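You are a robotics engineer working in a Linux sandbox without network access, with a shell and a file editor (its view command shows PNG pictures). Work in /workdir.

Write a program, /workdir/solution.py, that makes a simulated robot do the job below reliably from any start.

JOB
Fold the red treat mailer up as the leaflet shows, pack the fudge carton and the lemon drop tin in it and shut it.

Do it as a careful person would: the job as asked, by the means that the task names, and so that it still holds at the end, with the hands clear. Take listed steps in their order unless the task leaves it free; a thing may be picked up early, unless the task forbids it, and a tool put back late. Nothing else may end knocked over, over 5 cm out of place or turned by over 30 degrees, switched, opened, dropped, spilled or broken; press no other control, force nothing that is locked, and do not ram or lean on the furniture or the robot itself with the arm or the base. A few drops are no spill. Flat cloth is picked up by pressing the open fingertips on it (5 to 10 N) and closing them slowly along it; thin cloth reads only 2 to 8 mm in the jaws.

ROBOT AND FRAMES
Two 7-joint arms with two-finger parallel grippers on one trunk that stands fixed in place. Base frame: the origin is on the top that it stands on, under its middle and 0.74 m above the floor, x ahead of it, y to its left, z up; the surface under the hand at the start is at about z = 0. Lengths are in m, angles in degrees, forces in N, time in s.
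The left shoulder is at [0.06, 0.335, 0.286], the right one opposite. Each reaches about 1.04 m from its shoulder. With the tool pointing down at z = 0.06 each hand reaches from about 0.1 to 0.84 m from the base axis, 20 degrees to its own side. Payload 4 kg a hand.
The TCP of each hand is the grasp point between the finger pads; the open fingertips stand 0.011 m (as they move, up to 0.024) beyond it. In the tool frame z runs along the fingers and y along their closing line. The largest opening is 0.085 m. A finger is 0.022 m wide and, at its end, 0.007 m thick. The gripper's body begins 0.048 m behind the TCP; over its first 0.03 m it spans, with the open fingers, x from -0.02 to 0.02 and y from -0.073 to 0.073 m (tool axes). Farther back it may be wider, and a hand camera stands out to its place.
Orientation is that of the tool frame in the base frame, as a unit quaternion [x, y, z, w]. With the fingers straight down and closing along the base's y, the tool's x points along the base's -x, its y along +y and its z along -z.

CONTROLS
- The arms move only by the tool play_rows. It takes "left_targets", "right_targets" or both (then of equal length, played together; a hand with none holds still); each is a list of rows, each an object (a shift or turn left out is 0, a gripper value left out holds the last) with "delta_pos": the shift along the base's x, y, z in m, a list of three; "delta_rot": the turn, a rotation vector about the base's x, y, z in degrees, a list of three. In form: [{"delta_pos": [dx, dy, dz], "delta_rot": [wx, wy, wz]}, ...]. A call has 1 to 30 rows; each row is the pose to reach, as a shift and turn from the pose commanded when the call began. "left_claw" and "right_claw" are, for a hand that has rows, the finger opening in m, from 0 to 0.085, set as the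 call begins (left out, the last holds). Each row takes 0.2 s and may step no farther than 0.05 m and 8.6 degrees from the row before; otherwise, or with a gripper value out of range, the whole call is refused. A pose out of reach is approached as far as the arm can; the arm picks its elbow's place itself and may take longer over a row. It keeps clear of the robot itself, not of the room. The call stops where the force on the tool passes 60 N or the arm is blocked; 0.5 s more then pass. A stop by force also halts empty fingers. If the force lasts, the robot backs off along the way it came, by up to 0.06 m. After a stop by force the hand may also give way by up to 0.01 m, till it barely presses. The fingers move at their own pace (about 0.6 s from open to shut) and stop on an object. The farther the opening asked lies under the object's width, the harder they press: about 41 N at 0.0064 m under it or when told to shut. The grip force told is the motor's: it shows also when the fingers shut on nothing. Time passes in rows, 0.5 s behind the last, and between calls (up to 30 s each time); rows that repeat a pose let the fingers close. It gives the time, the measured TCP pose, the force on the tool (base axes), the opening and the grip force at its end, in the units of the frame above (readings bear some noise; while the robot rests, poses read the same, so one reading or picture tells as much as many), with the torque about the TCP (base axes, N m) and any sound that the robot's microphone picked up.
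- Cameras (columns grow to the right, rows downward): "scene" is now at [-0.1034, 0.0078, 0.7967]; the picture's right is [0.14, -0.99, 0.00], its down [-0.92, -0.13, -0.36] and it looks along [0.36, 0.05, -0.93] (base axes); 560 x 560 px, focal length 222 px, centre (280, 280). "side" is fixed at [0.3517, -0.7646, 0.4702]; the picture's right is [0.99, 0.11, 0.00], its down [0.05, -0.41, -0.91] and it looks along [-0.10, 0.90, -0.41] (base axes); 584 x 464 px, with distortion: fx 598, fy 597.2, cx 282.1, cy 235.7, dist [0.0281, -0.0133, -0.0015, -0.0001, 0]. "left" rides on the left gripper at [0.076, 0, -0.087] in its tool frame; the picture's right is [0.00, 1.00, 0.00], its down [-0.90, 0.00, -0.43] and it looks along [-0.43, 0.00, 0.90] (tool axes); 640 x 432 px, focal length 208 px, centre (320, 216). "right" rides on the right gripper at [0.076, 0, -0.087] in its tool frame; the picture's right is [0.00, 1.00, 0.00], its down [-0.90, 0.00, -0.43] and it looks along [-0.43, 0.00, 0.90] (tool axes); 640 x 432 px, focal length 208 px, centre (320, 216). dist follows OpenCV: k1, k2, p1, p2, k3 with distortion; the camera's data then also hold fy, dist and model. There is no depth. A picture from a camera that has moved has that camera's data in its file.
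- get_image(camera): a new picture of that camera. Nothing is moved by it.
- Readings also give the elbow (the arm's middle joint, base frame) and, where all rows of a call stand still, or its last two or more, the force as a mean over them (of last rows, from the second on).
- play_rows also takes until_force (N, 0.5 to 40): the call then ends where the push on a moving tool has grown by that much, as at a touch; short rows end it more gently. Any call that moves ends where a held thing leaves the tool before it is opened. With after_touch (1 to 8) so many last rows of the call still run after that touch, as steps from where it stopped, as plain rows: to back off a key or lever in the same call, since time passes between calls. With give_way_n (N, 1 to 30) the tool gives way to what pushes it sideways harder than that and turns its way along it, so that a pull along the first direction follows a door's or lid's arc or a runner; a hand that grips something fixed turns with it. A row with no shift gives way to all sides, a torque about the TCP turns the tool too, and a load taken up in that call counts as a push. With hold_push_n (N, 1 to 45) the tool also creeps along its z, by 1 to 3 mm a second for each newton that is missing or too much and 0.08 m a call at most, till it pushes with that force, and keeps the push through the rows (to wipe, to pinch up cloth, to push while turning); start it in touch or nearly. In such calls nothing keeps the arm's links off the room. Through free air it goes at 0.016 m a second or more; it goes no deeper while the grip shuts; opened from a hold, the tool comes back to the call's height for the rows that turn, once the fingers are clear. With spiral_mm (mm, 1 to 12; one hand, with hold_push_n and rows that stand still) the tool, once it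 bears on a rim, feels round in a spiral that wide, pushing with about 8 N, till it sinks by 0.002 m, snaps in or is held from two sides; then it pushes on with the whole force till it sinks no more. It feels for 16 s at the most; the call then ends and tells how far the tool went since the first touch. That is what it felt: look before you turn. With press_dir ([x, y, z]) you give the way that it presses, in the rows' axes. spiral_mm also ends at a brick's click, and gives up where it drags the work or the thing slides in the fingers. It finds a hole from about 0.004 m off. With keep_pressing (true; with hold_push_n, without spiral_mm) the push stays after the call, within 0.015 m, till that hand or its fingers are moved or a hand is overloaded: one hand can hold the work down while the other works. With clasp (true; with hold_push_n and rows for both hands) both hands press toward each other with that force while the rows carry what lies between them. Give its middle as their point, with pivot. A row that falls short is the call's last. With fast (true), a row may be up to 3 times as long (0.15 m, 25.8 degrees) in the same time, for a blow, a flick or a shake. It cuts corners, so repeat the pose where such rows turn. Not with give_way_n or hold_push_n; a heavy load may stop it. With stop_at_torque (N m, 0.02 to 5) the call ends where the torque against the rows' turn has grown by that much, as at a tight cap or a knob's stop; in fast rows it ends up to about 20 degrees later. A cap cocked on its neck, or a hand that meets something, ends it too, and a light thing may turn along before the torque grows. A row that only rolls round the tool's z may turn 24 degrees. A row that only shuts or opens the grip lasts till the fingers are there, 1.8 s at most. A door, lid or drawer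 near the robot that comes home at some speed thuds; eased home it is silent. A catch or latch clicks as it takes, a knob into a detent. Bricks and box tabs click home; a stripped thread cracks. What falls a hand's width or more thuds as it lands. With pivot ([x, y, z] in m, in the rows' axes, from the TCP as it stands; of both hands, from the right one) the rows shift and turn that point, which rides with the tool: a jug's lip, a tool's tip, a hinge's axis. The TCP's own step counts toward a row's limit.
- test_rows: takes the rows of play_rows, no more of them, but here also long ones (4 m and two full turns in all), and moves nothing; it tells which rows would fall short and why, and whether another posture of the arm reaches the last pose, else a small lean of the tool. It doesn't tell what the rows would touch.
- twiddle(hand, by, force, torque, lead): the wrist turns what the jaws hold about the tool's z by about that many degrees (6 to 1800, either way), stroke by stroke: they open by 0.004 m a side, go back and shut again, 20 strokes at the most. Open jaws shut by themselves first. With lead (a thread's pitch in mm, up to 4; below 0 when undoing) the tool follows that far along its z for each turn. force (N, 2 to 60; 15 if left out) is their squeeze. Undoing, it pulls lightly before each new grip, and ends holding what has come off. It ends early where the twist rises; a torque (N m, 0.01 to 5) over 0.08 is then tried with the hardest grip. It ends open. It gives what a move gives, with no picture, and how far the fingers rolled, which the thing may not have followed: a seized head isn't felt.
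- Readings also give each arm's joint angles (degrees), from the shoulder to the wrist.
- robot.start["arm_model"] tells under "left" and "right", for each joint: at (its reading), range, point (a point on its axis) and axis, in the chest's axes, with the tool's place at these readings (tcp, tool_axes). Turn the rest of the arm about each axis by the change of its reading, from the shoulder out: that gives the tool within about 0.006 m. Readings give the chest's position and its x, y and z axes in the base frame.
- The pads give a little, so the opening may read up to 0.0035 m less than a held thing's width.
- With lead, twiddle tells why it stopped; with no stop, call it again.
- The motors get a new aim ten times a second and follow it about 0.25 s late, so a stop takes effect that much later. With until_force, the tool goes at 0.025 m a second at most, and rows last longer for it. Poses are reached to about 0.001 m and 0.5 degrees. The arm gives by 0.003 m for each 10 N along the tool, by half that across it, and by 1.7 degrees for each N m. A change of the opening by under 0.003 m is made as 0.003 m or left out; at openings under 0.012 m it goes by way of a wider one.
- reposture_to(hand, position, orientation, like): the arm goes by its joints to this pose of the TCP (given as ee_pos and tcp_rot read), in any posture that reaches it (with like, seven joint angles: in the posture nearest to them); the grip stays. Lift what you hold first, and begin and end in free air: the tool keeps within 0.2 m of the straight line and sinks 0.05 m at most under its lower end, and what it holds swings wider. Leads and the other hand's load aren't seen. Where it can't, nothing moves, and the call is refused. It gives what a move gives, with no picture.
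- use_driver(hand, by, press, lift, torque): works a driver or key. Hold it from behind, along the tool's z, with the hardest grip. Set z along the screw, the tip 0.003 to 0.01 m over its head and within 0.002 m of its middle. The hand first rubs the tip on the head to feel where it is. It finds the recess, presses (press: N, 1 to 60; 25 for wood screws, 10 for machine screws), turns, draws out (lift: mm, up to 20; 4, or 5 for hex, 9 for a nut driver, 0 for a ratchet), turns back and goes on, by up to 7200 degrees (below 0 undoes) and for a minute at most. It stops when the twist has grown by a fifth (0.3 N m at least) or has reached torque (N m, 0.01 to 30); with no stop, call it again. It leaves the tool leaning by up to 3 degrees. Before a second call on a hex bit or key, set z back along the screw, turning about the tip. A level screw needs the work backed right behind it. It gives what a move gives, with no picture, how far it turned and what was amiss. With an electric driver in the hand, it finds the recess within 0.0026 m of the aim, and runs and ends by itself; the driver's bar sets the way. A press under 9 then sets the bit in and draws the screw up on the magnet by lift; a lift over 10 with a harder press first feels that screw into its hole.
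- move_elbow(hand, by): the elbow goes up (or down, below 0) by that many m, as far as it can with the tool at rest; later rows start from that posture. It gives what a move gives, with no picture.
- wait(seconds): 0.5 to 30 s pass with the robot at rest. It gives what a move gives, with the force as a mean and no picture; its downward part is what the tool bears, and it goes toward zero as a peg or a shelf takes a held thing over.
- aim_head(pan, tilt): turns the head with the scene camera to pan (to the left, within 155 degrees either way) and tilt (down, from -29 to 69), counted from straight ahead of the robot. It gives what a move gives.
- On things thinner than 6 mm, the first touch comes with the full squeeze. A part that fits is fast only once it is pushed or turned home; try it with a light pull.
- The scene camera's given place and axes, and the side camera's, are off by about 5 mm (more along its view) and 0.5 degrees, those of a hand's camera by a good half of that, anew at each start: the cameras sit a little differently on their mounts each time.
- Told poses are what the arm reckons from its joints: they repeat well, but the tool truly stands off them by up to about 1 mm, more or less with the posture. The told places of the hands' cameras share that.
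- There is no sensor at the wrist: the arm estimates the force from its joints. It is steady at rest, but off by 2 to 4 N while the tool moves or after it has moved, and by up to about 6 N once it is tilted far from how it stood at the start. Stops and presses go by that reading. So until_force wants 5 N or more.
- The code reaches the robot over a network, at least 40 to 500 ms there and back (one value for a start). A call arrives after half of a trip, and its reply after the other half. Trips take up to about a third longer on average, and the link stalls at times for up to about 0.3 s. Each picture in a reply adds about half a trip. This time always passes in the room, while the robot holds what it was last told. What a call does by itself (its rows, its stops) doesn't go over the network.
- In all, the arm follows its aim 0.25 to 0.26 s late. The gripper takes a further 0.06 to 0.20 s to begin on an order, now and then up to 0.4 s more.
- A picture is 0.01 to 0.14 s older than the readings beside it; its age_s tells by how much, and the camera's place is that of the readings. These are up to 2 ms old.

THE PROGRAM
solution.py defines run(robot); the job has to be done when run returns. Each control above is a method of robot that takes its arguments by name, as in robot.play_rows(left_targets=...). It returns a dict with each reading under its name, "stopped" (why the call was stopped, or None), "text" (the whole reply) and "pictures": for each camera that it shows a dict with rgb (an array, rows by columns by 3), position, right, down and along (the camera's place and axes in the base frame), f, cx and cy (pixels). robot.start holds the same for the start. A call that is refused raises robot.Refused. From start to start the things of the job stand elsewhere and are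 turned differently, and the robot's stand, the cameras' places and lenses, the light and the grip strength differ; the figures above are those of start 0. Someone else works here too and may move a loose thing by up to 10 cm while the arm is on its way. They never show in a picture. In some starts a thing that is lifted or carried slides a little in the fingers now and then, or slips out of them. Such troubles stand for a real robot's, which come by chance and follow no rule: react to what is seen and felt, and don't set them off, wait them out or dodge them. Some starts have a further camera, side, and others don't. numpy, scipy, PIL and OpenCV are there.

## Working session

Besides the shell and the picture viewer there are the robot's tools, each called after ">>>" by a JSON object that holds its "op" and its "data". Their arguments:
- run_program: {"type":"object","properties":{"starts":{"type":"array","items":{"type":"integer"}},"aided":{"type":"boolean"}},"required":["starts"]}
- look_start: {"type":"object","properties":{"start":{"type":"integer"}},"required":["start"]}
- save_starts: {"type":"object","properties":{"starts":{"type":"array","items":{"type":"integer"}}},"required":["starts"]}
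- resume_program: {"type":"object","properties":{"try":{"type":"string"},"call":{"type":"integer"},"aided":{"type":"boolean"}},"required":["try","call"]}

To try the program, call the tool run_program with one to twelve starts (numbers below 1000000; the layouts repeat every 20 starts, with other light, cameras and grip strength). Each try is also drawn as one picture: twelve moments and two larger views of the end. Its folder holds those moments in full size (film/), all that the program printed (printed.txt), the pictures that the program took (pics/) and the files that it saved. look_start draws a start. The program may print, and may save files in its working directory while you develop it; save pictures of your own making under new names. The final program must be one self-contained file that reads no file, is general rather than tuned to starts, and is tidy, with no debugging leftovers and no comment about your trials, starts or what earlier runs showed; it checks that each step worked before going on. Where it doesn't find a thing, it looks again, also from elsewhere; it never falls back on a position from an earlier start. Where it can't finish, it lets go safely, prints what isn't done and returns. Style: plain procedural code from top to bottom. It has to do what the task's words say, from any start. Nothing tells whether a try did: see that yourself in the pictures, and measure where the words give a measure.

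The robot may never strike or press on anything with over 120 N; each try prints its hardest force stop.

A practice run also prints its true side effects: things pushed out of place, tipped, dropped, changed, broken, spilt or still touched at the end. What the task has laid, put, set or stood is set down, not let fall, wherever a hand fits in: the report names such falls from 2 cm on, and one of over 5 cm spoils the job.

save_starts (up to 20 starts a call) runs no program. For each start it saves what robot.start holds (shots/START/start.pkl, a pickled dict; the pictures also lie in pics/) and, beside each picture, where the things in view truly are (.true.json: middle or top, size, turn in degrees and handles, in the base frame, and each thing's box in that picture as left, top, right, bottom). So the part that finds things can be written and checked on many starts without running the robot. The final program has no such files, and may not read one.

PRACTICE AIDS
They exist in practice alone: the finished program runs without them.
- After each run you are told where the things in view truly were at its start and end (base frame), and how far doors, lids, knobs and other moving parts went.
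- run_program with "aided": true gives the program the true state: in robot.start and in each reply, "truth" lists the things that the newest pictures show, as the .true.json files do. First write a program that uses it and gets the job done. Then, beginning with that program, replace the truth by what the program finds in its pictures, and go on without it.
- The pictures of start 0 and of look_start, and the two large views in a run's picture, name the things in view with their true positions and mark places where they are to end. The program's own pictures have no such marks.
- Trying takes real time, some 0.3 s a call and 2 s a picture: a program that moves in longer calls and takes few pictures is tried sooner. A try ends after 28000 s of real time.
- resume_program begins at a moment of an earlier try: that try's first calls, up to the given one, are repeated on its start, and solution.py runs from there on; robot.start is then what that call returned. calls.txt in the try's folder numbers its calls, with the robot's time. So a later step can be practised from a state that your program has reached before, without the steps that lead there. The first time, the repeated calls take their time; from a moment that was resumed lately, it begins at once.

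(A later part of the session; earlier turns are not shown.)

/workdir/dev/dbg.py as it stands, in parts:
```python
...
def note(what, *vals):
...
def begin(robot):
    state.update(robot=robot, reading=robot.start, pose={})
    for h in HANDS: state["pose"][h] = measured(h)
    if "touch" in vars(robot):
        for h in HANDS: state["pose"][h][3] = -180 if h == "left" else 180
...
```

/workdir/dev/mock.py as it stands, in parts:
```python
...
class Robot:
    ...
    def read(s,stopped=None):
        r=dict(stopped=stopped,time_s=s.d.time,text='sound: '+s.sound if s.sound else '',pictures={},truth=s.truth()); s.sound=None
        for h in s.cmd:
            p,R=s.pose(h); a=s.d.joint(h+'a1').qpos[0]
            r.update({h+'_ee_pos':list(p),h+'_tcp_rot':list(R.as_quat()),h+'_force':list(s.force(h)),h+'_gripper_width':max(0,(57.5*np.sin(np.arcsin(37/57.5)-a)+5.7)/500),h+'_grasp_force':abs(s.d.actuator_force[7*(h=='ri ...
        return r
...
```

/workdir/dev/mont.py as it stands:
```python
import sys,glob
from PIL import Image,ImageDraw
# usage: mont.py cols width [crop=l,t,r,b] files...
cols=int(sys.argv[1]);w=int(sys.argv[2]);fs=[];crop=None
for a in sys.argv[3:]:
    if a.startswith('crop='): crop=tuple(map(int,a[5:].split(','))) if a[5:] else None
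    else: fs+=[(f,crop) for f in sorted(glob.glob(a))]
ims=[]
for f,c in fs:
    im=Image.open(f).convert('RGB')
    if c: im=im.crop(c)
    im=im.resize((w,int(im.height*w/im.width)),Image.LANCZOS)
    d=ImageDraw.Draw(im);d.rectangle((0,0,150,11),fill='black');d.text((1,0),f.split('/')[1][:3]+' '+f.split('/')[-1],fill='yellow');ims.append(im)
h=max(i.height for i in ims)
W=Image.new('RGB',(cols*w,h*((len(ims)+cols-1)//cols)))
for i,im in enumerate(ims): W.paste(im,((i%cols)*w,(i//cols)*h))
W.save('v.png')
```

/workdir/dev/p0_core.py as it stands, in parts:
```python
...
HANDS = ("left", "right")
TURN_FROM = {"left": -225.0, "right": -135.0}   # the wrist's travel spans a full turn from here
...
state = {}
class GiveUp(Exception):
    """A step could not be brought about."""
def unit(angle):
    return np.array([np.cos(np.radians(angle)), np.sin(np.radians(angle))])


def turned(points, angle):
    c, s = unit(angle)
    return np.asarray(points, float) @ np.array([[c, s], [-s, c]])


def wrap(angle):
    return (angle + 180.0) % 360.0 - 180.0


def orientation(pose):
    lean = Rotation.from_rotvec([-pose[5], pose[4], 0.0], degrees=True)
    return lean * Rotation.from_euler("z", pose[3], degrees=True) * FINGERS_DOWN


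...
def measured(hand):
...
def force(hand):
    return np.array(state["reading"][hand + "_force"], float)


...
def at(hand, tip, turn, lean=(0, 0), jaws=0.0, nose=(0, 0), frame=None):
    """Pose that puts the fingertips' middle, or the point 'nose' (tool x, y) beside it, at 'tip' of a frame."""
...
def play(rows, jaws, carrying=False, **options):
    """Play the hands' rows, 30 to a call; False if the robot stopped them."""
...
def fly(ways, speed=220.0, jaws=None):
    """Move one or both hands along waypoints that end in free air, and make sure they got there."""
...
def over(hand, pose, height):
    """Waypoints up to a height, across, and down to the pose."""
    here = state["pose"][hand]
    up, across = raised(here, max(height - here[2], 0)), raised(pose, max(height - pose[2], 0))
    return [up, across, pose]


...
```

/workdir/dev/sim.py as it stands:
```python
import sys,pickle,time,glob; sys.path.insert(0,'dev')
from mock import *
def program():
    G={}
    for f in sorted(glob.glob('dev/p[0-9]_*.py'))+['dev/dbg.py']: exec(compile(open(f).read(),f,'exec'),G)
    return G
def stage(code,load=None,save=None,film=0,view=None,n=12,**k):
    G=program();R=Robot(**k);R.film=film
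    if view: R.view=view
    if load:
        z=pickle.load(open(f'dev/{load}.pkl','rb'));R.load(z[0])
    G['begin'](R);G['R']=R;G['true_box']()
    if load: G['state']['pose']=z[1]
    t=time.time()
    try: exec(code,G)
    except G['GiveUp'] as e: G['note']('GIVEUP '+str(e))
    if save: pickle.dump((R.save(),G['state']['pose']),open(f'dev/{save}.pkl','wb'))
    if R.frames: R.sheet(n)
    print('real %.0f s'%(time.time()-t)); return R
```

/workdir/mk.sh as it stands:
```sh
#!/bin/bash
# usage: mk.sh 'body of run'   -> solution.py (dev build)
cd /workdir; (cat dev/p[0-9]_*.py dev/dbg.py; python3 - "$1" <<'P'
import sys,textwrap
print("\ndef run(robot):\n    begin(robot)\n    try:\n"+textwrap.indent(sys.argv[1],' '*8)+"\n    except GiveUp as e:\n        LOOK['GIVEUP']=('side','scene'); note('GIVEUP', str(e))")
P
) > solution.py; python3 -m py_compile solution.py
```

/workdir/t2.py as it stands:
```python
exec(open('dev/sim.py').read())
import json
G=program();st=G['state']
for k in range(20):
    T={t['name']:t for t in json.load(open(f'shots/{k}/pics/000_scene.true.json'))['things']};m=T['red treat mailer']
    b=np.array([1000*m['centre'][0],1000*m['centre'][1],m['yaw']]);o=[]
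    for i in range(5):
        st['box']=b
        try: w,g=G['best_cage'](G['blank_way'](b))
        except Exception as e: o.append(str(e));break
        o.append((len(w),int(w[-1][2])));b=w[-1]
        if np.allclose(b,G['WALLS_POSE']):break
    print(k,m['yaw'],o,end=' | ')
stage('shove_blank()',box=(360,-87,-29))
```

>>> {"op": "run_program", "data": {"starts": [13], "aided": true}}

```text
start 13: the program ran to its end; ended at 52 s after 34 calls; force stops 0; side effects: treat box is still touched; picture: runs/015_start13/film.png
truly, at the start (base frame, m): red treat mailer middle [0.36, -0.087, 0.002], turned -29.0 degrees; fudge carton middle [0.44, -0.376, 0.009], turned -93.0 degrees; red treat mailer inside top [0.362, -0.084, 0.003], turned -29.0 degrees; lemon drop tin middle [0.256, -0.338, 0.009], turned -63.0 degrees; red treat mailer back wall middle [0.399, -0.017, 0.002], turned to -0.0 degrees (shut 90.0, open 0.0); red treat mailer front wall middle [0.321, -0.157, 0.002], turned to 0.0 degrees (shut 90.0, open 0.0); red treat mailer left back ear middle [0.3, 0.037, 0.002], turned to 0.0 degrees (shut 90.0, open 0.0); red treat mailer left outer wall middle [0.253, -0.027, 0.002], turned to -0.0 degrees (shut 90.0, open 0.0); red treat mailer right back ear middle [0.497, -0.073, 0.002], turned to 0.0 degrees (shut 90.0, open 0.0); red treat mailer lid middle [0.438, 0.052, 0.002], turned to -0.0 degrees (shut 90.0, open 0.0); red treat mailer right outer wall middle [0.467, -0.147, 0.002], turned to -0.0 degrees (shut 90.0, open 0.0); red treat mailer left wall top middle [0.225, -0.011, 0.002], turned to -0.0 degrees (shut 90.0, open 0.0); red treat mailer left front ear middle [0.223, -0.101, 0.002], turned to -0.0 degrees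 (shut 90.0, open 0.0); red treat mailer left lid wing middle [0.348, 0.103, 0.002], turned to 0.0 degrees (shut 90.0, open 0.0); red treat mailer right front ear middle [0.419, -0.211, 0.002], turned to -0.0 degrees (shut 90.0, open 0.0); red treat mailer right wall top middle [0.495, -0.163, 0.002], turned to -0.0 degrees (shut 90.0, open 0.0)
truly, at the end (base frame, m): red treat mailer middle [0.279, 0.005, 0.002], turned -30.0 degrees; fudge carton middle [0.44, -0.376, 0.009], turned -93.0 degrees; red treat mailer inside top [0.281, 0.008, 0.003], turned -30.0 degrees; lemon drop tin middle [0.256, -0.338, 0.009], turned -63.0 degrees; red treat mailer back wall middle [0.319, 0.075, 0.002], turned to 0.0 degrees (shut 90.0, open 0.0); red treat mailer front wall middle [0.239, -0.065, 0.002], turned to 0.0 degrees (shut 90.0, open 0.0); red treat mailer right front ear middle [0.337, -0.12, 0.004], turned to 5.8 degrees (shut 90.0, open 0.0); red treat mailer left outer wall middle [0.173, 0.066, 0.002], turned to 0.0 degrees (shut 90.0, open 0.0); red treat mailer right outer wall middle [0.385, -0.056, 0.002], turned to 0.6 degrees (shut 90.0, open 0.0); red treat mailer left back ear middle [0.221, 0.129, 0.002], turned to 0.1 degrees (shut 90.0, open 0.0); red treat mailer right back ear middle [0.416, 0.018, 0.002], turned to 1.2 degrees (shut 90.0, open 0.0); red treat mailer left front ear middle [0.142, -0.008, 0.002], turned to 0.0 degrees (shut 90.0, open 0.0); red treat mailer left wall top middle [0.145, 0.082, 0.002], turned to -0.0 degrees (shut 90.0, open 0.0); red treat mailer right wall top middle [0.414, -0.072, 0.002], turned to 0.7 degrees (shut 90.0, open 0.0); red treat mailer lid middle [0.359, 0.143, 0.002], turned to 0.0 degrees (shut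 90.0, open 0.0); red treat mailer left inner wall middle [0.118, 0.098, 0.002], turned to -0.0 degrees (shut 90.0, open 0.0)
truly, parts that move: red treat mailer back wall turns from 90 (shut) to 0 (open) degrees: -0 at the start, -0.1 to -0 on the way, 0 at the end; red treat mailer front wall turns from 90 (shut) to 0 (open) degrees: 0 at the start, 0 to 0.6 on the way, 0 at the end; red treat mailer left back ear turns from 90 (shut) to 0 (open) degrees: 0 at the start, -0.2 to 8.6 on the way, 0.1 at the end; red treat mailer left outer wall turns from 90 (shut) to 0 (open) degrees: -0 at the start, -0 to 0.9 on the way, 0 at the end; red treat mailer right back ear turns from 90 (shut) to 0 (open) degrees: 0 at the start, 0 to 1.2 on the way, 1.2 at the end; red treat mailer lid turns from 90 (shut) to 0 (open) degrees: -0 at the start, -0 to -0 on the way, 0 at the end; red treat mailer right outer wall turns from 90 (shut) to 0 (open) degrees: -0 at the start, -0 to 2.6 on the way, 0.6 at the end; red treat mailer left wall top turns from 90 (shut) to 0 (open) degrees: -0 at the start, -0 to -0 on the way, -0 at the end
   8 cage 18 {'left': 0, 'right': 90} [295. -40.   0.] | elb L[ 9 63] R[-35  61] q7 17 20
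  17 shoved  | off -16.0 45.0 -30.0 tilt 0 rfe=6 | elb L[14 66] R[-31  62] q7 -39 33
  25 press left 9.0 21.2 -1.0 | elb L[ 7 58] R[-17  66] q7 -21 -148
  30 peel right 13.2 -0.4 1.7 False | off 0.0 0.0 0.0 tilt 0 rfe=6 | elb L[ 7 58] R[-16  66] q7 -21 -151
  37 peel right 15.6 -1.3 1.8 False | off 0.0 0.0 0.0 tilt 0 rfe=6 | elb L[ 7 58] R[-16  66] q7 -21 -150
  44 peel right 14.8 -1.9 1.0 False | off 0.0 0.0 0.0 tilt 0 rfe=6 | elb L[ 7 58] R[-16  66] q7 -21 -148
  51 peel right 15.0 0.4 -0.6 False | off 0.0 0.0 0.0 tilt 0 rfe=6 | elb L[ 7 58] R[-15  66] q7 -21 -147
  52 GIVEUP a flap does not come off the table | off 0.0 0.0 0.0 tilt 0 rfe=6 | elb L[ 7 58] R[-17  67] q7 -21 -145
```

```bash
cd /workdir; ls runs/015_start13/film runs/015_start13/pics | tr '\n' ' '; python3 dev/mont.py 3 600 'runs/015_start13/film/0[1-5]*' 'runs/015_start13/pics/002*'
```

```text
runs/015_start13/film: 00_0s.png 01_0s.png 02_7s.png 03_13s.png 04_23s.png 05_30s.png 06_30s.png 07_37s.png 08_44s.png 09_51s.png 10_52s.png 11_52s.png  runs/015_start13/pics: 000_left.json 000_left.png 000_right.json 000_right.png 000_scene.json 000_scene.png 000_side.json 000_side.png 001_scene.json 001_scene.png 011_side.json 011_side.png 012_side.json 012_side.png 020_side.json 020_side.png 026_side.json 026_side.png 032_side.json 032_side.png 038_side.json 038_side.png 040_side.json 040_side.png 041_scene.json 041_scene.png 
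```

View /workdir/v.png

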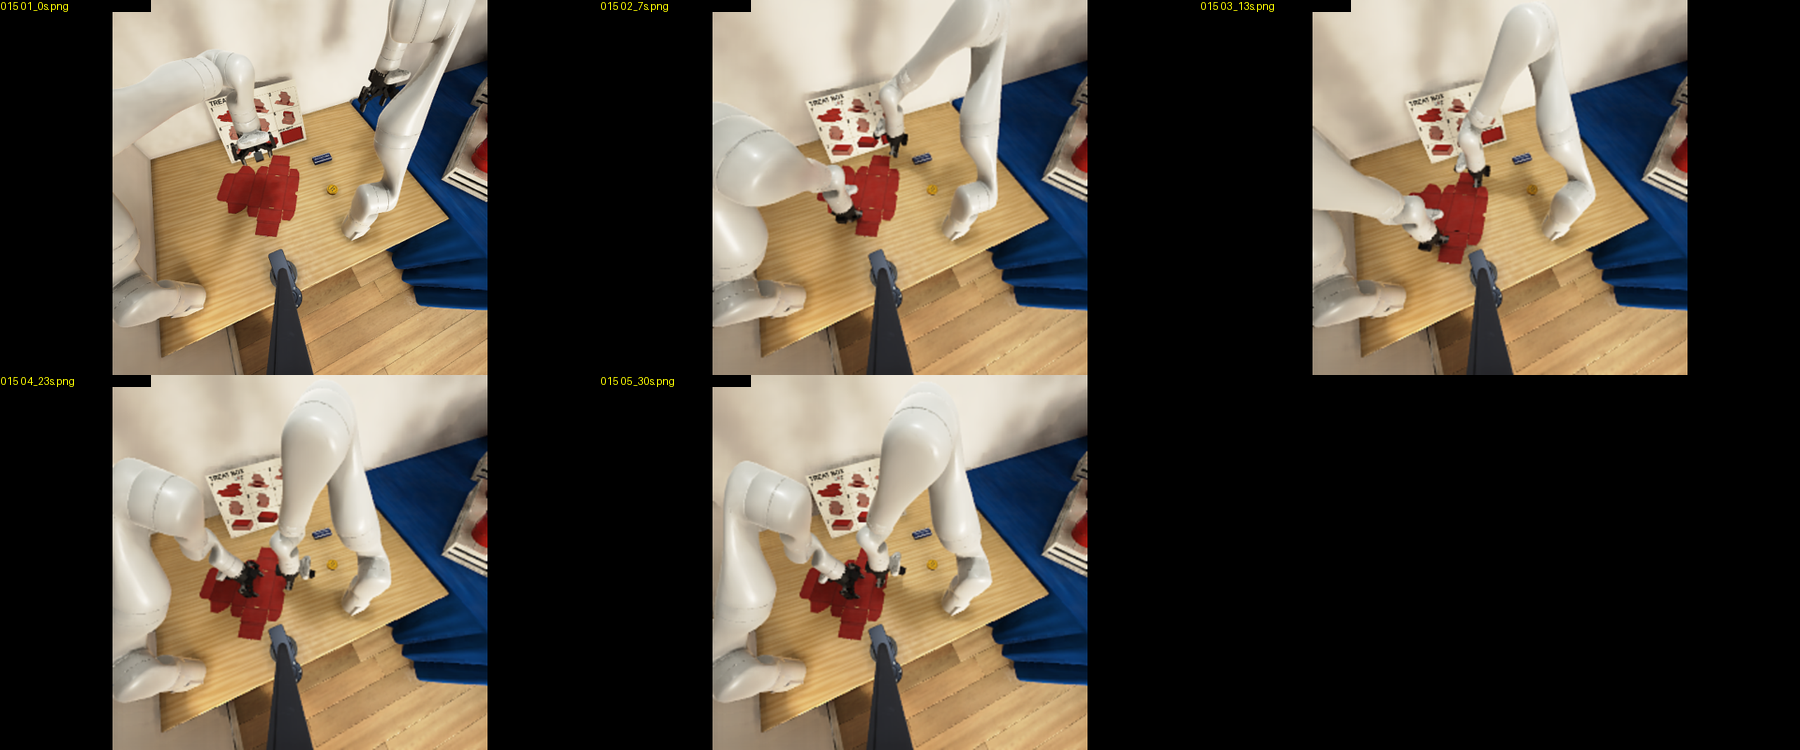

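```bash
cd /workdir; cat dev/e1.py | head -24; grep -h -A14 "edge\|push" runs/008_start10/printed.txt | cut -c1-150 | head -24; sed -n 1,22p runs/015_start13/calls.txt | tr '\n' ';'
```

```text
def run(robot):
    init(robot); frame_truth()
    T0=(0,0,24); T1=(0,0,11)
    hz=(0,-0.45,-1)
    P=lambda y,z: pose((-25,y,z),(0,0,-1),(0,1,0),T0)
    move(left=[pose((0,30,60),hz,(0,1,0),T1)],right=[P(-125,50)],left_claw=0.085,right_claw=0)
    move(left=[pose((0,30,10),hz,(0,1,0),T1)],right=[P(-125,6)])
    r=shift('left',(0,0,-15),until_force=6,say='touchL')
    r=still('left',5,hold_push_n=25,keep_pressing=True,press_dir=[0,0,-1],say='hold')
    shift('right',(0,0,-15),until_force=5,step=0.002,say='touchR')
    shift('right',(0,0,0.3),say='up')
    still('right',8,hold_push_n=7,press_dir=Wd((0,1,0)),say='edge')
    for a0,a1 in((0,20),(20,45)):
        p0,R=S['cmd']['right']
        move(right=[(p0+Wd((0,.058*(cs(a0)[0]-cs(a)[0]),.058*(cs(a)[1]-cs(a0)[1]))),R) for a in np.arange(a0+2.5,a1+.1,2.5)],hold_push_n=7,press_dir=Wd((0,cs((a0+a1)/2)[0],-cs((a0+a1)/2)[1])),say='arc')
        look('side')
    shift('right',(0,-25,5),say='off')
    look('side')
    move(right=[P(-130,45),P(-130,1)],step=0.01)
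    for A in (60,75,90,105,120):
        c,s=cs(A)
        def at(a):
            c,s=cs(a)
            return pose((-25,-51.4-45*c-1.6*s-11,1.6+45*s-1.6*c),(0,0,-1),(0,1,0),T0)
edge right t=13 tcp [ -25.1 -120.6   25.3] err [-0.1  4.4  0.9] 0.4 F [ 1.5 -6.7  0.1] w 0.0 
arc right t=15 tcp [ -25.7 -118.1   44.3] err [-0.7 -2.4  0.1] 0.6 F [ 1.3 -8.5 -2.6] w 0.0 
  LOOK t=15 ([0.386, 0.14, 0.005], 106.0, 3) {'bw': 4, 'fw': 10}
arc right t=18 tcp [ -24.9 -102.6   66.6] err [0.1 0.6 1. ] 0.3 F [0.7 0.2 1.3] w 0.0 
  LOOK t=18 ([0.386, 0.14, 0.002], 106.0, 0) {'fw': 4}
off right t=19 tcp [ -25.1 -126.8   71.6] err [-0.1  0.3  1.7] 0.5 F [0.4 0.2 1.3] w 0.0 
  LOOK t=19 ([0.386, 0.14, 0.002], 106.0, 0) {'fw': 4}
a60 right t=24 tcp [ -27.1 -100.5   66.7] err [-2.1 -7.6  7.7] 1.0 F [  0.5 -11.    5.4] w 0.0 
  LOOK t=24 ([0.385, 0.139, 0.002], 105.0, 0) {'fw': 47}
  LOOK t=26 ([0.385, 0.139, 0.002], 105.0, 0) {'fw': 20}
a75 right t=30 tcp [-25.2 -81.1  62.5] err [-0.2 -2.2  3.5] 0.3 F [ 1.8 -4.8  1. ] w 0.0 
  LOOK t=30 ([0.385, 0.139, 0.002], 105.0, 0) {'fw': 70}
  LOOK t=32 ([0.385, 0.139, 0.002], 105.0, 0) {'fw': 34}
a90 right t=36 tcp [-25.4 -64.8  60.3] err [-0.4 -0.9  1.3] 0.2 F [ 1.7 -4.  -2.4] w 0.0 
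  LOOK t=36 ([0.385, 0.139, 0.004], 105.0, 2) {'bw': 2, 'fw': 85}
1 0.1 s get_image;2 7.3 s play_rows;3 8.5 s play_rows;4 11.9 s play_rows;5 12.6 s play_rows;6 14.6 s play_rows;7 15.3 s play_rows;8 16.9 s play_rows;9 16.9 s get_image;10 17.0 s get_image;11 23.4 s play_rows;12 24.8 s play_rows;13 25.5 s play_rows;14 26.5 s play_rows;15 30.4 s play_rows;16 30.5 s get_image;17 31.5 s play_rows;18 32.5 s play_rows;19 33.4 s play_rows;20 37.4 s play_rows;21 37.4 s get_image;22 38.4 s play_rows;
```

```bash
cd /workdir; cat >> dev/dbg.py <<'E'
def err(*hands):
    return " ".join("%s d%s z%.1f F%s" % (h[0].upper(), np.round((measured(h) - state["pose"][h])[:3], 1), measured(h)[2], np.round(force(h)).astype(int)) for h in hands or HANDS)
def trace(robot):
    real = robot.play_rows
    def call(**k):
        r = real(**k)
        if r["stopped"] or "sound" in r["text"].lower(): print("     >", (r["stopped"] or "")[:70], *[l[:90] for l in r["text"].split("\n") if "sound" in l.lower()])
        return r
    class Proxy:
        def __getattr__(s, n): return call if n == "play_rows" else getattr(robot, n)
    return Proxy()
E
sed -i 's/state.update(robot=robot, reading/state.update(robot=robot if "touch" in vars(robot) else trace(robot), reading/' dev/dbg.py
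./mk.sh 'LOOK["L"]=("side",)
state["box"]=np.array([360.,-87,-29])
way, grips = best_cage(blank_way(state["box"]))
def both(box, gap, z):
    return {hand: nook_pose(hand, corner, quarter, box, gap, z) for hand, (corner, quarter) in grips.items()}
def do(steps,say,**k):
    play({hand: [step[hand] for step in steps] for hand in HANDS}, {}, **k); note(say,err())
do([both(way[0], 10, z) for z in (7, 2)],"z2")
do([both(way[0], 10, z) for z in (0,)],"z0")
do([both(way[0], 10, z) for z in (-2,)],"z-2")
do([both(way[0], g,-2) for g in (6,3,1)],"L")
for i in range(1,len(way),3):
    state["box"]=way[i:i+3][-1]
    do([both(b,1,-2) for b in way[i:i+3]],"L")
do([both(way[-1],5,z) for z in (-2,10,50)],"L")'
```

```text
(no output)
```

>>> {"op": "resume_program", "data": {"try": "015_start13", "call": 3, "aided": true}}

```text
start 13: the program ran to its end; ended at 21 s after 19 calls; force stops 0; side effects: none; picture: runs/016_start13/film.png
truly, at the start (base frame, m): red treat mailer middle [0.36, -0.087, 0.002], turned -29.0 degrees; fudge carton middle [0.44, -0.376, 0.009], turned -93.0 degrees; red treat mailer inside top [0.362, -0.084, 0.003], turned -29.0 degrees; lemon drop tin middle [0.256, -0.338, 0.009], turned -63.0 degrees; red treat mailer back wall middle [0.399, -0.017, 0.002], turned to -0.0 degrees (shut 90.0, open 0.0); red treat mailer front wall middle [0.321, -0.157, 0.002], turned to 0.0 degrees (shut 90.0, open 0.0); red treat mailer left back ear middle [0.3, 0.037, 0.002], turned to 0.0 degrees (shut 90.0, open 0.0); red treat mailer left outer wall middle [0.253, -0.027, 0.002], turned to -0.0 degrees (shut 90.0, open 0.0); red treat mailer right back ear middle [0.497, -0.073, 0.002], turned to 0.0 degrees (shut 90.0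, open 0.0); red treat mailer lid middle [0.438, 0.052, 0.002], turned to -0.0 degrees (shut 90.0, open 0.0); red treat mailer right outer wall middle [0.467, -0.147, 0.002], turned to -0.0 degrees (shut 90.0, open 0.0); red treat mailer left wall top middle [0.225, -0.011, 0.002], turned to -0.0 degrees (shut 90.0, open 0.0); red treat mailer left front ear middle [0.223, -0.101, 0.002], turned to -0.0 degrees (shut 90.0, open 0.0); red treat mailer left lid wing middle [0.348, 0.103, 0.002], turned to 0.0 degrees (shut 90.0, open 0.0); red treat mailer right front ear middle [0.419, -0.211, 0.002], turned to -0.0 degrees (shut 90.0, open 0.0); red treat mailer right wall top middle [0.495, -0.163, 0.002], turned to -0.0 degrees (shut 90.0, open 0.0)
truly, at the end (base frame, m): red treat mailer middle [0.325, -0.072, 0.002], turned -3.0 degrees; fudge carton middle [0.44, -0.376, 0.009], turned -93.0 degrees; red treat mailer inside top [0.325, -0.068, 0.003], turned -3.0 degrees; lemon drop tin middle [0.256, -0.338, 0.009], turned -63.0 degrees; red treat mailer right front ear middle [0.433, -0.157, 0.006], turned to 11.2 degrees (shut 90.0, open 0.0); red treat mailer left back ear middle [0.217, 0.013, 0.002], turned to 1.1 degrees (shut 90.0, open 0.0); red treat mailer right outer wall middle [0.447, -0.079, 0.002], turned to 0.9 degrees (shut 90.0, open 0.0); red treat mailer left wall top middle [0.17, -0.064, 0.002], turned to -0.2 degrees (shut 90.0, open 0.0); red treat mailer left outer wall middle [0.203, -0.066, 0.002], turned to 0.3 degrees (shut 90.0, open 0.0); red treat mailer right wall top middle [0.48, -0.081, 0.003], turned to 1.2 degrees (shut 90.0, open 0.0); red treat mailer left inner wall middle [0.139, -0.062, 0.002], turned to -0.2 degrees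 (shut 90.0, open 0.0); red treat mailer right inner wall middle [0.511, -0.082, 0.004], turned to 1.3 degrees (shut 90.0, open 0.0); red treat mailer left lid wing middle [0.231, 0.093, 0.002], turned to 0.2 degrees (shut 90.0, open 0.0); red treat mailer front wall middle [0.321, -0.152, 0.002], turned to 0.9 degrees (shut 90.0, open 0.0); red treat mailer right back ear middle [0.442, 0.001, 0.002], turned to 0.6 degrees (shut 90.0, open 0.0); red treat mailer left front ear middle [0.209, -0.145, 0.002], turned to -0.0 degrees (shut 90.0, open 0.0)
truly, parts that move: red treat mailer back wall turns from 90 (shut) to 0 (open) degrees: -0 at the start, -0 to -0 on the way, -0 at the end; red treat mailer front wall turns from 90 (shut) to 0 (open) degrees: 0 at the start, -0.1 to 0.9 on the way, 0.9 at the end; red treat mailer left back ear turns from 90 (shut) to 0 (open) degrees: 0 at the start, 0 to 1.1 on the way, 1.1 at the end; red treat mailer left outer wall turns from 90 (shut) to 0 (open) degrees: -0 at the start, -0 to 0.3 on the way, 0.3 at the end; red treat mailer right back ear turns from 90 (shut) to 0 (open) degrees: 0 at the start, 0 to 0.6 on the way, 0.6 at the end; red treat mailer lid turns from 90 (shut) to 0 (open) degrees: -0 at the start, -0 to -0 on the way, -0 at the end; red treat mailer right outer wall turns from 90 (shut) to 0 (open) degrees: -0 at the start, -0 to 0.9 on the way, 0.9 at the end; red treat mailer left wall top turns from 90 (shut) to 0 (open) degrees: -0 at the start, -0.2 to -0 on the way, -0.2 at the end
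  10 z2 L d[-0.3 -0.3 -0.3] z25.7 F[ 1  0 -1] R d[-0.7 -0.2 -0.1] z25.9 F[ 1 -1  2] | elb L[ 8 62] R[-34  60] q7 19 19
  10 z0 L d[-0.6 -0.2 -0.2] z23.8 F[0 0 2] R d[ 0.2 -0.8  0.1] z24.1 F[ 1 -1  4] | elb L[ 8 62] R[-34  60] q7 19 19
  11 z-2 L d[-0.7 -0.2  1.8] z23.8 F[-1  0  6] R d[ 0.1 -0.8  2. ] z24.0 F[ 0 -1  8] | elb L[ 8 62] R[-34  60] q7 19 19
  12 L L d[0.  0.7 1.9] z23.9 F[1 4 5] R d[ 0.6 -1.9  2.1] z24.1 F[ 2 -6  6] | off 0.0 0.0 0.0 tilt 0  | elb L[ 7 61] R[-33  60] q7 17 17
  13 L L d[ 1.9 -1.8  1.9] z23.9 F[ 3 -3  5] R d[ 1.  -1.5  2.2] z24.2 F[ 3 -5  6] | off 3.8 -0.6 -1.0 tilt 0  | elb L[10 63] R[-29  61] q7 23 8
  15 L L d[ 7.5 -8.7  1.6] z23.6 F[-1  4 11] R d[ 3.2 -5.4  2.2] z24.2 F[ 10 -12   7] | off 9.0 -3.8 -1.0 tilt 0  | elb L[13 65] R[-24  62] q7 28 0
  16 L L d[ 37.3 -20.3   2.1] z24.1 F[-7 12 14] R d[  5.3 -37.6   2.4] z24.4 F[ 19 -23   6] | off 32.4 -18.1 -6.8 tilt 0  | elb L[13 65] R[-23  62] q7 18 -3
  17 L L d[ 31.9 -12.    2.1] z24.1 F[-17  25  18] R d[  8.  -34.4   2.4] z24.4 F[ 20 -17   5] | off 23.8 -21.0 -6.2 tilt 0  | elb L[10 64] R[-24  59] q7 -5 11
  18 L L d[ 25.5 -12.7   2.4] z24.4 F[-19  22  14] R d[  7.9 -30.4   2.5] z24.5 F[ 20 -12   2] | off 17.5 -21.5 -5.0 tilt 0  | elb L[ 8 62] R[-26  59] q7 -17 19
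  19 L L d[ 24.5 -12.9   2.4] z24.4 F[-19  21  19] R d[  7.  -30.2   2.4] z24.4 F[ 18 -10   1] | off 17.0 -21.0 -4.0 tilt 0  | elb L[ 6 61] R[-29  59] q7 -21 24
  21 L L d[ 44.9 -29.5   0.5] z74.5 F[ 1 -2  0] R d[ -2.5 -24.7   0.8] z74.8 F[ 2 -1  0] | off 30.0 -32.0 -3.0 tilt 0 rfe=11 | elb L[10 64] R[-31  61] q7 -27 29
```

```bash
cd /workdir
./mk.sh 'LOOK["L"]=("side",)
def drag(spot,turn,lean,jaws,N,d):
    true_box(("side",))
    goal=state["box"].copy(); P=lambda f: at("right",(*spot,CARD),turn,lean*unit(turn),jaws=jaws,nose=(11*np.sign(lean),0),frame=f)
    p=P(goal); fly({"right":over("right",raised(p,12),50)},jaws={"right":jaws})
    depth=press("right",p,N)
    w=turned(spot,goal[2])+goal[:2]+d[:2]; goal[2]+=d[2]; goal[:2]=w-turned(spot,goal[2])
    go("right",[raised(P(goal),-depth)],50); state["box"]=goal
    note("L",str((spot,jaws,lean,N,d)),err("right"))
    fly({"right":[raised(P(goal),15)]})
state["box"]=np.array([360.,-87,-29])
fly({"left":[raised(state["pose"]["left"],100),np.array([330.,200,250,0,0,0])]})
drag((0,0),0,0,0,12,(-30,30,0))
drag((0,0),0,0,85,12,(-30,30,0))
drag((0,0),0,0,85,25,(30,-30,0))
drag((0,0),0,15,85,12,(-30,30,0))
drag((0,0),0,0,85,12,(0,0,20))
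drag((0,235),90,0,85,12,(0,0,20))
drag((0,235),90,0,85,5,(0,0,-20))'
```

```text
(no output)
```

>>> {"op": "resume_program", "data": {"try": "015_start13", "call": 3, "aided": true}}

```text
start 13: the program ran to its end; ended at 54 s after 46 calls; force stops 0; side effects: none; picture: runs/017_start13/film.png
truly, at the start (base frame, m): red treat mailer middle [0.36, -0.087, 0.002], turned -29.0 degrees; fudge carton middle [0.44, -0.376, 0.009], turned -93.0 degrees; red treat mailer inside top [0.362, -0.084, 0.003], turned -29.0 degrees; lemon drop tin middle [0.256, -0.338, 0.009], turned -63.0 degrees; red treat mailer back wall middle [0.399, -0.017, 0.002], turned to -0.0 degrees (shut 90.0, open 0.0); red treat mailer front wall middle [0.321, -0.157, 0.002], turned to 0.0 degrees (shut 90.0, open 0.0); red treat mailer left back ear middle [0.3, 0.037, 0.002], turned to 0.0 degrees (shut 90.0, open 0.0); red treat mailer left outer wall middle [0.253, -0.027, 0.002], turned to -0.0 degrees (shut 90.0, open 0.0); red treat mailer right back ear middle [0.497, -0.073, 0.002], turned to 0.0 degrees (shut 90.0, open 0.0); red treat mailer lid middle [0.438, 0.052, 0.002], turned to -0.0 degrees (shut 90.0, open 0.0); red treat mailer right outer wall middle [0.467, -0.147, 0.002], turned to -0.0 degrees (shut 90.0, open 0.0); red treat mailer left wall top middle [0.225, -0.011, 0.002], turned to -0.0 degrees (shut 90.0, open 0.0); red treat mailer left front ear middle [0.223, -0.101, 0.002], turned to -0.0 degrees (shut 90.0, open 0.0); red treat mailer left lid wing middle [0.348, 0.103, 0.002], turned to 0.0 degrees (shut 90.0, open 0.0); red treat mailer right front ear middle [0.419, -0.211, 0.002], turned to -0.0 degrees (shut 90.0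, open 0.0); red treat mailer right wall top middle [0.495, -0.163, 0.002], turned to -0.0 degrees (shut 90.0, open 0.0)
truly, at the end (base frame, m): red treat mailer middle [0.329, -0.054, 0.002], turned -32.0 degrees; fudge carton middle [0.44, -0.376, 0.009], turned -93.0 degrees; red treat mailer inside top [0.331, -0.05, 0.003], turned -32.0 degrees; lemon drop tin middle [0.256, -0.338, 0.009], turned -63.0 degrees; red treat mailer tuck flap middle [0.453, 0.146, 0.002], turned to 0.0 degrees (shut 90.0, open 0.0); red treat mailer lid middle [0.413, 0.082, 0.002], turned to -0.0 degrees (shut 90.0, open 0.0); red treat mailer right lid wing middle [0.501, 0.028, 0.002], turned to 0.2 degrees (shut 90.0, open 0.0); red treat mailer left lid wing middle [0.325, 0.137, 0.002], turned to 0.0 degrees (shut 90.0, open 0.0); red treat mailer back wall middle [0.371, 0.015, 0.002], turned to -0.0 degrees (shut 90.0, open 0.0); red treat mailer right back ear middle [0.466, -0.046, 0.002], turned to 0.0 degrees (shut 90.0, open 0.0); red treat mailer left back ear middle [0.275, 0.073, 0.002], turned to 0.3 degrees (shut 90.0, open 0.0); red treat mailer right outer wall middle [0.433, -0.118, 0.002], turned to 0.0 degrees (shut 90.0, open 0.0); red treat mailer left outer wall middle [0.225, 0.011, 0.002], turned to 0.0 degrees (shut 90.0, open 0.0); red treat mailer right wall top middle [0.46, -0.135, 0.002], turned to 0.0 degrees (shut 90.0, open 0.0); red treat mailer left wall top middle [0.197, 0.028, 0.002], turned to -0.0 degrees (shut 90.0, open 0.0); red treat mailer right inner wall middle [0.487, -0.152, 0.002], turned to 0.0 degrees (shut 90.0, open 0.0)
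truly, parts that move: red treat mailer back wall turns from 90 (shut) to 0 (open) degrees: -0 at the start, -0 to 0.1 on the way, -0 at the end; red treat mailer front wall turns from 90 (shut) to 0 (open) degrees: 0 at the start, 0 to 0.2 on the way, 0.2 at the end; red treat mailer left back ear turns from 90 (shut) to 0 (open) degrees: 0 at the start, 0 to 0.3 on the way, 0.3 at the end; red treat mailer left outer wall turns from 90 (shut) to 0 (open) degrees: -0 at the start, -0 to 0.1 on the way, 0 at the end; red treat mailer right back ear turns from 90 (shut) to 0 (open) degrees: 0 at the start, 0 to 0 on the way, 0 at the end; red treat mailer lid turns from 90 (shut) to 0 (open) degrees: -0 at the start, -0 to -0 on the way, -0 at the end; red treat mailer right outer wall turns from 90 (shut) to 0 (open) degrees: -0 at the start, -0 to 0.2 on the way, 0 at the end; red treat mailer left wall top turns from 90 (shut) to 0 (open) degrees: -0 at the start, -0 to -0 on the way, -0 at the end
  15 press right 5.1 10.5 -0.4 | elb L[30 71] R[-17  62] q7 -18 -66
  17 L ((0, 0), 0, 0, 12, (-30, 30, 0)) R d[ 2.4 -0.6  5. ] z27.0 F[ 4 -3 11] | off 19.4 -4.1 -1.0 tilt 0  | elb L[30 71] R[-15  62] q7 -18 -71
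  20 press right 5.1 11.5 -0.3 | elb L[30 71] R[-15  61] q7 -18 -69
  22 L ((0, 0), 85, 0, 12, (-30, 30, 0)) R d[ 2.6 -1.4  4.4] z13.4 F[ 5 -3 10] | off 16.4 -4.4 -1.0 tilt 0  | elb L[30 70] R[-13  61] q7 -18 -74
  25 press right 9.0 20.6 -0.6 | elb L[30 71] R[-14  61] q7 -18 -72
  26 L ((0, 0), 85, 0, 25, (30, -30, 0)) R d[-1.3  3.1  6.1] z11.2 F[-1  2 14] | off -15.1 3.8 0.0 tilt 0  | elb L[30 71] R[-16  61] q7 -18 -66
     > stopped in row 1 (right hand): the held thing left the tool; the comma
  31 press right 5.1 15.2 -0.6 | elb L[30 71] R[-21  60] q7 -18 -52
  32 L ((0, 0), 85, 15, 12, (-30, 30, 0)) R d[ 2.6 -1.   3.1] z14.6 F[ 3 -3 10] | off 16.8 -2.7 -1.0 tilt 0  | elb L[30 71] R[-19  60] q7 -18 -56
     > stopped in row 1 (right hand): the held thing left the tool; the comma
  37 press right 5.1 10.5 -0.5 | elb L[30 71] R[-14  61] q7 -18 -71
  38 L ((0, 0), 85, 0, 12, (0, 0, 20)) R d[1.5 1.3 3.9] z12.9 F[ 3 -2 11] | off 0.0 0.0 -20.0 tilt 0  | elb L[30 71] R[-14  61] q7 -18 -59
  46 press right 5.1 7.9 -0.4 | elb L[30 71] R[-17  35] q7 -18 -30
  47 press right 6.3 9.5 -0.4 | elb L[30 71] R[-17  35] q7 -18 -30
  48 L ((0, 235), 85, 0, 12, (0, 0, 20)) R d[0.3 2.  6. ] z13.8 F[ 2 -1  8] | off -79.2 13.4 -20.0 tilt 0  | elb L[30 71] R[-17  34] q7 -18 -10
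  52 press right 3.0 4.6 -0.2 | elb L[30 71] R[-17  35] q7 -18 -29
  53 L ((0, 235), 85, 0, 5, (0, 0, -20)) R d[0.6 0.6 2.9] z14.0 F[2 0 6] | off 79.0 14.0 20.0 tilt 0  | elb L[30 71] R[-17  35] q7 -18 -49
```

```bash
cd /workdir
cat > dev/p2_place.py <<'E'

# ---------------------------------------------------------------- bringing the flat blank into place

WALLS_POSE = np.array([295.0, -40.0, 0.0])      # lid to the left: front and back wall face the two arms
SIDES_POSE = np.array([300.0, 30.0, -90.0])     # lid ahead: the two side walls face the two arms
TURNING_SPOT = np.array([282.0, 8.0])           # the blank can make a full turn about here
BLANK_MIDDLE = np.array([0.0, 39.0])            # middle of the smallest circle round the blank
ROBOT_FEET = np.array([[35.0, 0.0], [60.0, 330.0], [60.0, -330.0]])
SHOULDERS = {"left": np.array([60.0, 335.0, 286.0]), "right": np.array([60.0, -335.0, 286.0])}
# Pairs of inside corners of the blank's outline: a fingertip in each, and it cannot get away.
CAGES = [np.array(pair) for side in (1.0, -1.0) for pair in (
    [(137 * side, 53), (-137 * side, -53)], [(82 * side, 202), (-137 * side, -53)])]


def room_for(hand, poses):
    """For each pose, the least of its margins: to the robot's feet, the fold of the elbow and the wrist's stops."""
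    margins = []
    for pose in poses:
        parts = pose[:3] + orientation(pose).apply([(0, 0, -60), (0, 55, -60), (0, -55, -60), (85, 0, -100),
                                                    (-25, 0, -100), (0, 0, -310)])
        margins.append(min(np.linalg.norm(parts[:5, None, :2] - ROBOT_FEET, axis=2).min() - 62,
                           np.linalg.norm(parts[5] - SHOULDERS[hand]) - 258,
                           150 - abs(pose[3] - TURN_FROM[hand] - 180)))
    return np.array(margins)


def blank_way(start):
    """Poses of the blank on its way: to the turning spot, round, and on to where the walls are folded."""
    start = np.r_[start[:2], wrap(start[2])]
    knots = [start]
    if abs(start[2]) > 12:
        knots += [np.r_[TURNING_SPOT - turned(BLANK_MIDDLE, yaw), yaw]
                  for yaw in np.linspace(start[2], 0, int(abs(start[2]) / 6) + 2)]
    knots.append(WALLS_POSE)
    way = [start]
    for a, b in zip(knots, knots[1:]):
        count = int(max(np.linalg.norm(b[:2] - a[:2]) / 22, abs(b[2] - a[2]) / 6)) + 1
        way += [a + (b - a) * (i + 1) / count for i in range(count)]
    return way


def nook_pose(hand, corner, quarter, box, gap=0.0, z=0.0):
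    """Shut fingers leaning into an inside corner of the blank, 'gap' clear of both its edges."""
    out = np.sign(corner)
    nose = -np.round([out @ unit(quarter), out @ unit(quarter - 90)]) * (11, 7)
    pose = at(hand, (*(corner + out * (gap + 0.5)), z), quarter, -9.0 * out, nose=nose, frame=box)
    pose[3] = quarter + box[2]
    return pose


def best_cage(way):
    """The pair of corners, and the hands' turns in them, that takes the blank farthest along its way."""
    options = []
    for pair in CAGES + [pair[::-1] for pair in CAGES]:
        across = np.degrees(np.arctan2(*(pair[0] - pair[1])[::-1]))
        usable = way[:np.argmin([abs(wrap(box[2] + across - 90)) < 82 for box in way] + [False])]
        if len(usable) < 2:
            continue
        grips = {}
        for hand, corner in zip(HANDS, pair):
            scores = []
            first = int(round((TURN_FROM[hand] - way[0][2]) / 90)) * 90
            for quarter in range(first, first + 361, 90):
                margins = room_for(hand, [nook_pose(hand, corner, quarter, box) for box in usable])
                reach = int(np.argmin(np.r_[margins > 0, False]))
                scores.append((reach, np.minimum(margins[:max(reach, 1)], 60).mean(), quarter))
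            grips[hand] = (*max(scores), corner)
        options.append((min(grip[0] for grip in grips.values()), min(grip[1] for grip in grips.values()), grips))
    reach, _, grips = max(options, key=lambda option: option[:2], default=(0, 0, None))
    if reach < 2:
        raise GiveUp("the hands cannot get at the blank's corners")
    return way[:reach], {hand: (grip[3], grip[2]) for hand, grip in grips.items()}


def shove_blank():
    """Cage the blank between two fingertips on the table and take it as far along its way as they can."""
    way, grips = best_cage(blank_way(state["box"]))

    def both(box, gap, z):
        return {hand: nook_pose(hand, corner, quarter, box, gap, z) for hand, (corner, quarter) in grips.items()}
    fly({hand: over(hand, pose, 90) for hand, pose in both(way[0], 10, 15).items()}, jaws=dict.fromkeys(HANDS, 0))
    note("cage", len(way), str({h: (*g[0].astype(int).tolist(), g[1]) for h, g in grips.items()}), way[-1])
    steps = [both(way[0], 10, z) for z in (7, 1, -1.2)] + [both(way[0], gap, -1.2) for gap in (6, 2, 2)]
    steps += [both(box, 2, -1.2) for box in way[1:]] + [both(way[-1], gap, -1.2) for gap in (2, 1, 0.5, 0.5, 4, 6)]
    steps += [both(way[-1], 6, z) for z in (10, 50)]
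    if not play({hand: [step[hand] for step in steps] for hand in HANDS}, {}):
        raise GiveUp("the blank does not slide: %s" % state["reading"]["stopped"])
    state["box"] = way[-1]
    note("shoved", err())
    fly({hand: [pose] for hand, pose in both(way[-1], 6, 70).items()})
E
python3 t2.py | cut -c1-900
```

```text
0 -28.0 [(14, 0)] | 1 -136.0 [(18, -59), (13, 0)] | 2 63.0 ["the hands cannot get at the blank's corners"] | 3 83.0 [(23, 0)] | 4 70.0 ["the hands cannot get at the blank's corners"] | 5 -96.0 [(25, 0)] | 6 101.0 [(25, 0)] | 7 40.0 [(16, 0)] | 8 -113.0 [(28, 0)] | 9 -93.0 [(28, 0)] | 10 106.0 [(27, 0)] | 11 -168.0 [(28, -40), (10, 0)] | 12 -27.0 [(15, 0)] | 13 -29.0 [(13, 0)] | 14 122.0 [(31, 0)] | 15 -166.0 [(27, -41), (10, 0)] | 16 -118.0 [(17, -59), (13, 0)] | 17 -82.0 [(21, 0)] | 18 155.0 [(34, 29), (8, 0)] | 19 -87.0 [(24, 0)] |    6 cage 13 {'left': (-137, 53, 0), 'right': (137, -53, 90)} [295. -40.   0.] | off 0.0 0.0 0.0 tilt 0 
      touch 
  12 shoved L d[0. 0. 0.] z76.2 F[0 0 0] R d[-0.  0.  0.] z76.2 F[0 0 0] | off -0.1 4.8 0.8 tilt 0 
      touch Rpadb~rfe:3 Lpada~low:1 Rpada~row:4 Rpadb~row:1 Lpada~lbe:1 Lpadb~lbe:1
real 1 s
```

```bash
cd /workdir; python3 - <<'E'
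s=open('dev/p2_place.py').read()
s=s.replace('''def nook_pose(hand, corner, quarter, box, gap=0.0, z=0.0):''','''def nook_pose(hand, grip, box, gap=0.0, z=0.0):''')
s=s.replace('''    out = np.sign(corner)
''','''    corner, quarter, lean = grip
    out = np.sign(corner)
''').replace("quarter, -9.0 * out, nose","quarter, -out * lean, nose")
a=s.index("        grips = {}");b=s.index("def shove_blank")
s=s[:a]+'''        best = {}
        for hand, corner in zip(HANDS, pair):
            scores = []
            first = int(round((TURN_FROM[hand] - way[0][2]) / 90)) * 90
            for lean, cost in (((9, 9), 0), ((18, 1), 100), ((1, 18), 100)):
                for quarter in range(first, first + 361, 90):
                    grip = corner, quarter, lean
                    margins = room_for(hand, [nook_pose(hand, grip, box) for box in usable])
                    scores.append((len(margins), np.minimum(margins, 60).sum() / max(len(margins), 1) - cost, grip))
            best[hand] = max(scores, key=lambda score: score[:2])
        options.append((min(best[hand][0] for hand in HANDS), sum(best[hand][1] for hand in HANDS),
                        {hand: best[hand][2] for hand in HANDS}))
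    reach, _, grips = max(options, key=lambda option: option[:2], default=(0, 0, None))
    if reach < 2:
        raise GiveUp("the hands cannot get at the blank's corners")
    return way[:reach], grips


'''+s[b:]
s=s.replace("{hand: nook_pose(hand, corner, quarter, box, gap, z) for hand, (corner, quarter) in grips.items()}","{hand: nook_pose(hand, grips[hand], box, gap, z) for hand in HANDS}")
s=s.replace("(*g[0].astype(int).tolist(), g[1])","(*g[0].astype(int).tolist(), *g[1:])")
s=s.replace('''    """For each pose, the least of its margins: to the robot's feet, the fold of the elbow and the wrist's stops."""''','''    """Least margin to the robot's feet, the elbow's fold and the wrist's stops, up to the first pose without any."""''')
s=s.replace('''        margins.append(min(np.linalg.norm(parts[:5, None, :2] - ROBOT_FEET, axis=2).min() - 62,
                           np.linalg.norm(parts[5] - SHOULDERS[hand]) - 258,
                           150 - abs(pose[3] - TURN_FROM[hand] - 180)))
''','''        margin = min(np.linalg.norm(parts[:5, None, :2] - ROBOT_FEET, axis=2).min() - 62,
                     np.linalg.norm(parts[5] - SHOULDERS[hand]) - 258, 150 - abs(pose[3] - TURN_FROM[hand] - 180))
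        if margin < 0:
            break
        margins.append(margin)
''').replace("[nook_pose(hand, grip, box) for box in usable]","(nook_pose(hand, grip, box) for box in usable)")
open('dev/p2_place.py','w').write(s)
E
sed -i 's/o.append((len(w),int(w\[-1\]\[2\])))/o.append((int(w[-1][2]),[x[2] for x in g.values() if x[2]!=(9,9)]))/; /^stage/d' t2.py; time python3 t2.py
./mk.sh 'for k in ("shoved","peel","peeled","swung","front wall","tuck","gripped","drawn","let go","back wall"): LOOK[k]=("side",)
true_box()
while not np.allclose(state["box"],WALLS_POSE): shove_blank()
true_box(("side",))
fold_front_wall(); true_box(("side",)); fold_back_wall()'
```

```text
0 -28.0 [(0, [])] | 1 -136.0 [(-35, [(1, 18), (18, 1)]), (0, [])] | 2 63.0 [(0, [(18, 1)])] | 3 83.0 [(0, [])] | 4 70.0 [(0, [(18, 1)])] | 5 -96.0 [(0, [])] | 6 101.0 [(0, [])] | 7 40.0 [(0, [])] | 8 -113.0 [(0, [])] | 9 -93.0 [(0, [])] | 10 106.0 [(0, [])] | 11 -168.0 [(-34, [(1, 18)]), (0, [])] | 12 -27.0 [(0, [])] | 13 -29.0 [(0, [])] | 14 122.0 [(0, [])] | 15 -166.0 [(-35, [(1, 18)]), (0, [])] | 16 -118.0 [(-35, [(1, 18), (18, 1)]), (0, [])] | 17 -82.0 [(0, [])] | 18 155.0 [(29, []), (0, [])] | 19 -87.0 [(0, [])] | 
real	0m2.403s
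user	0m2.541s
sys	0m0.051s
```

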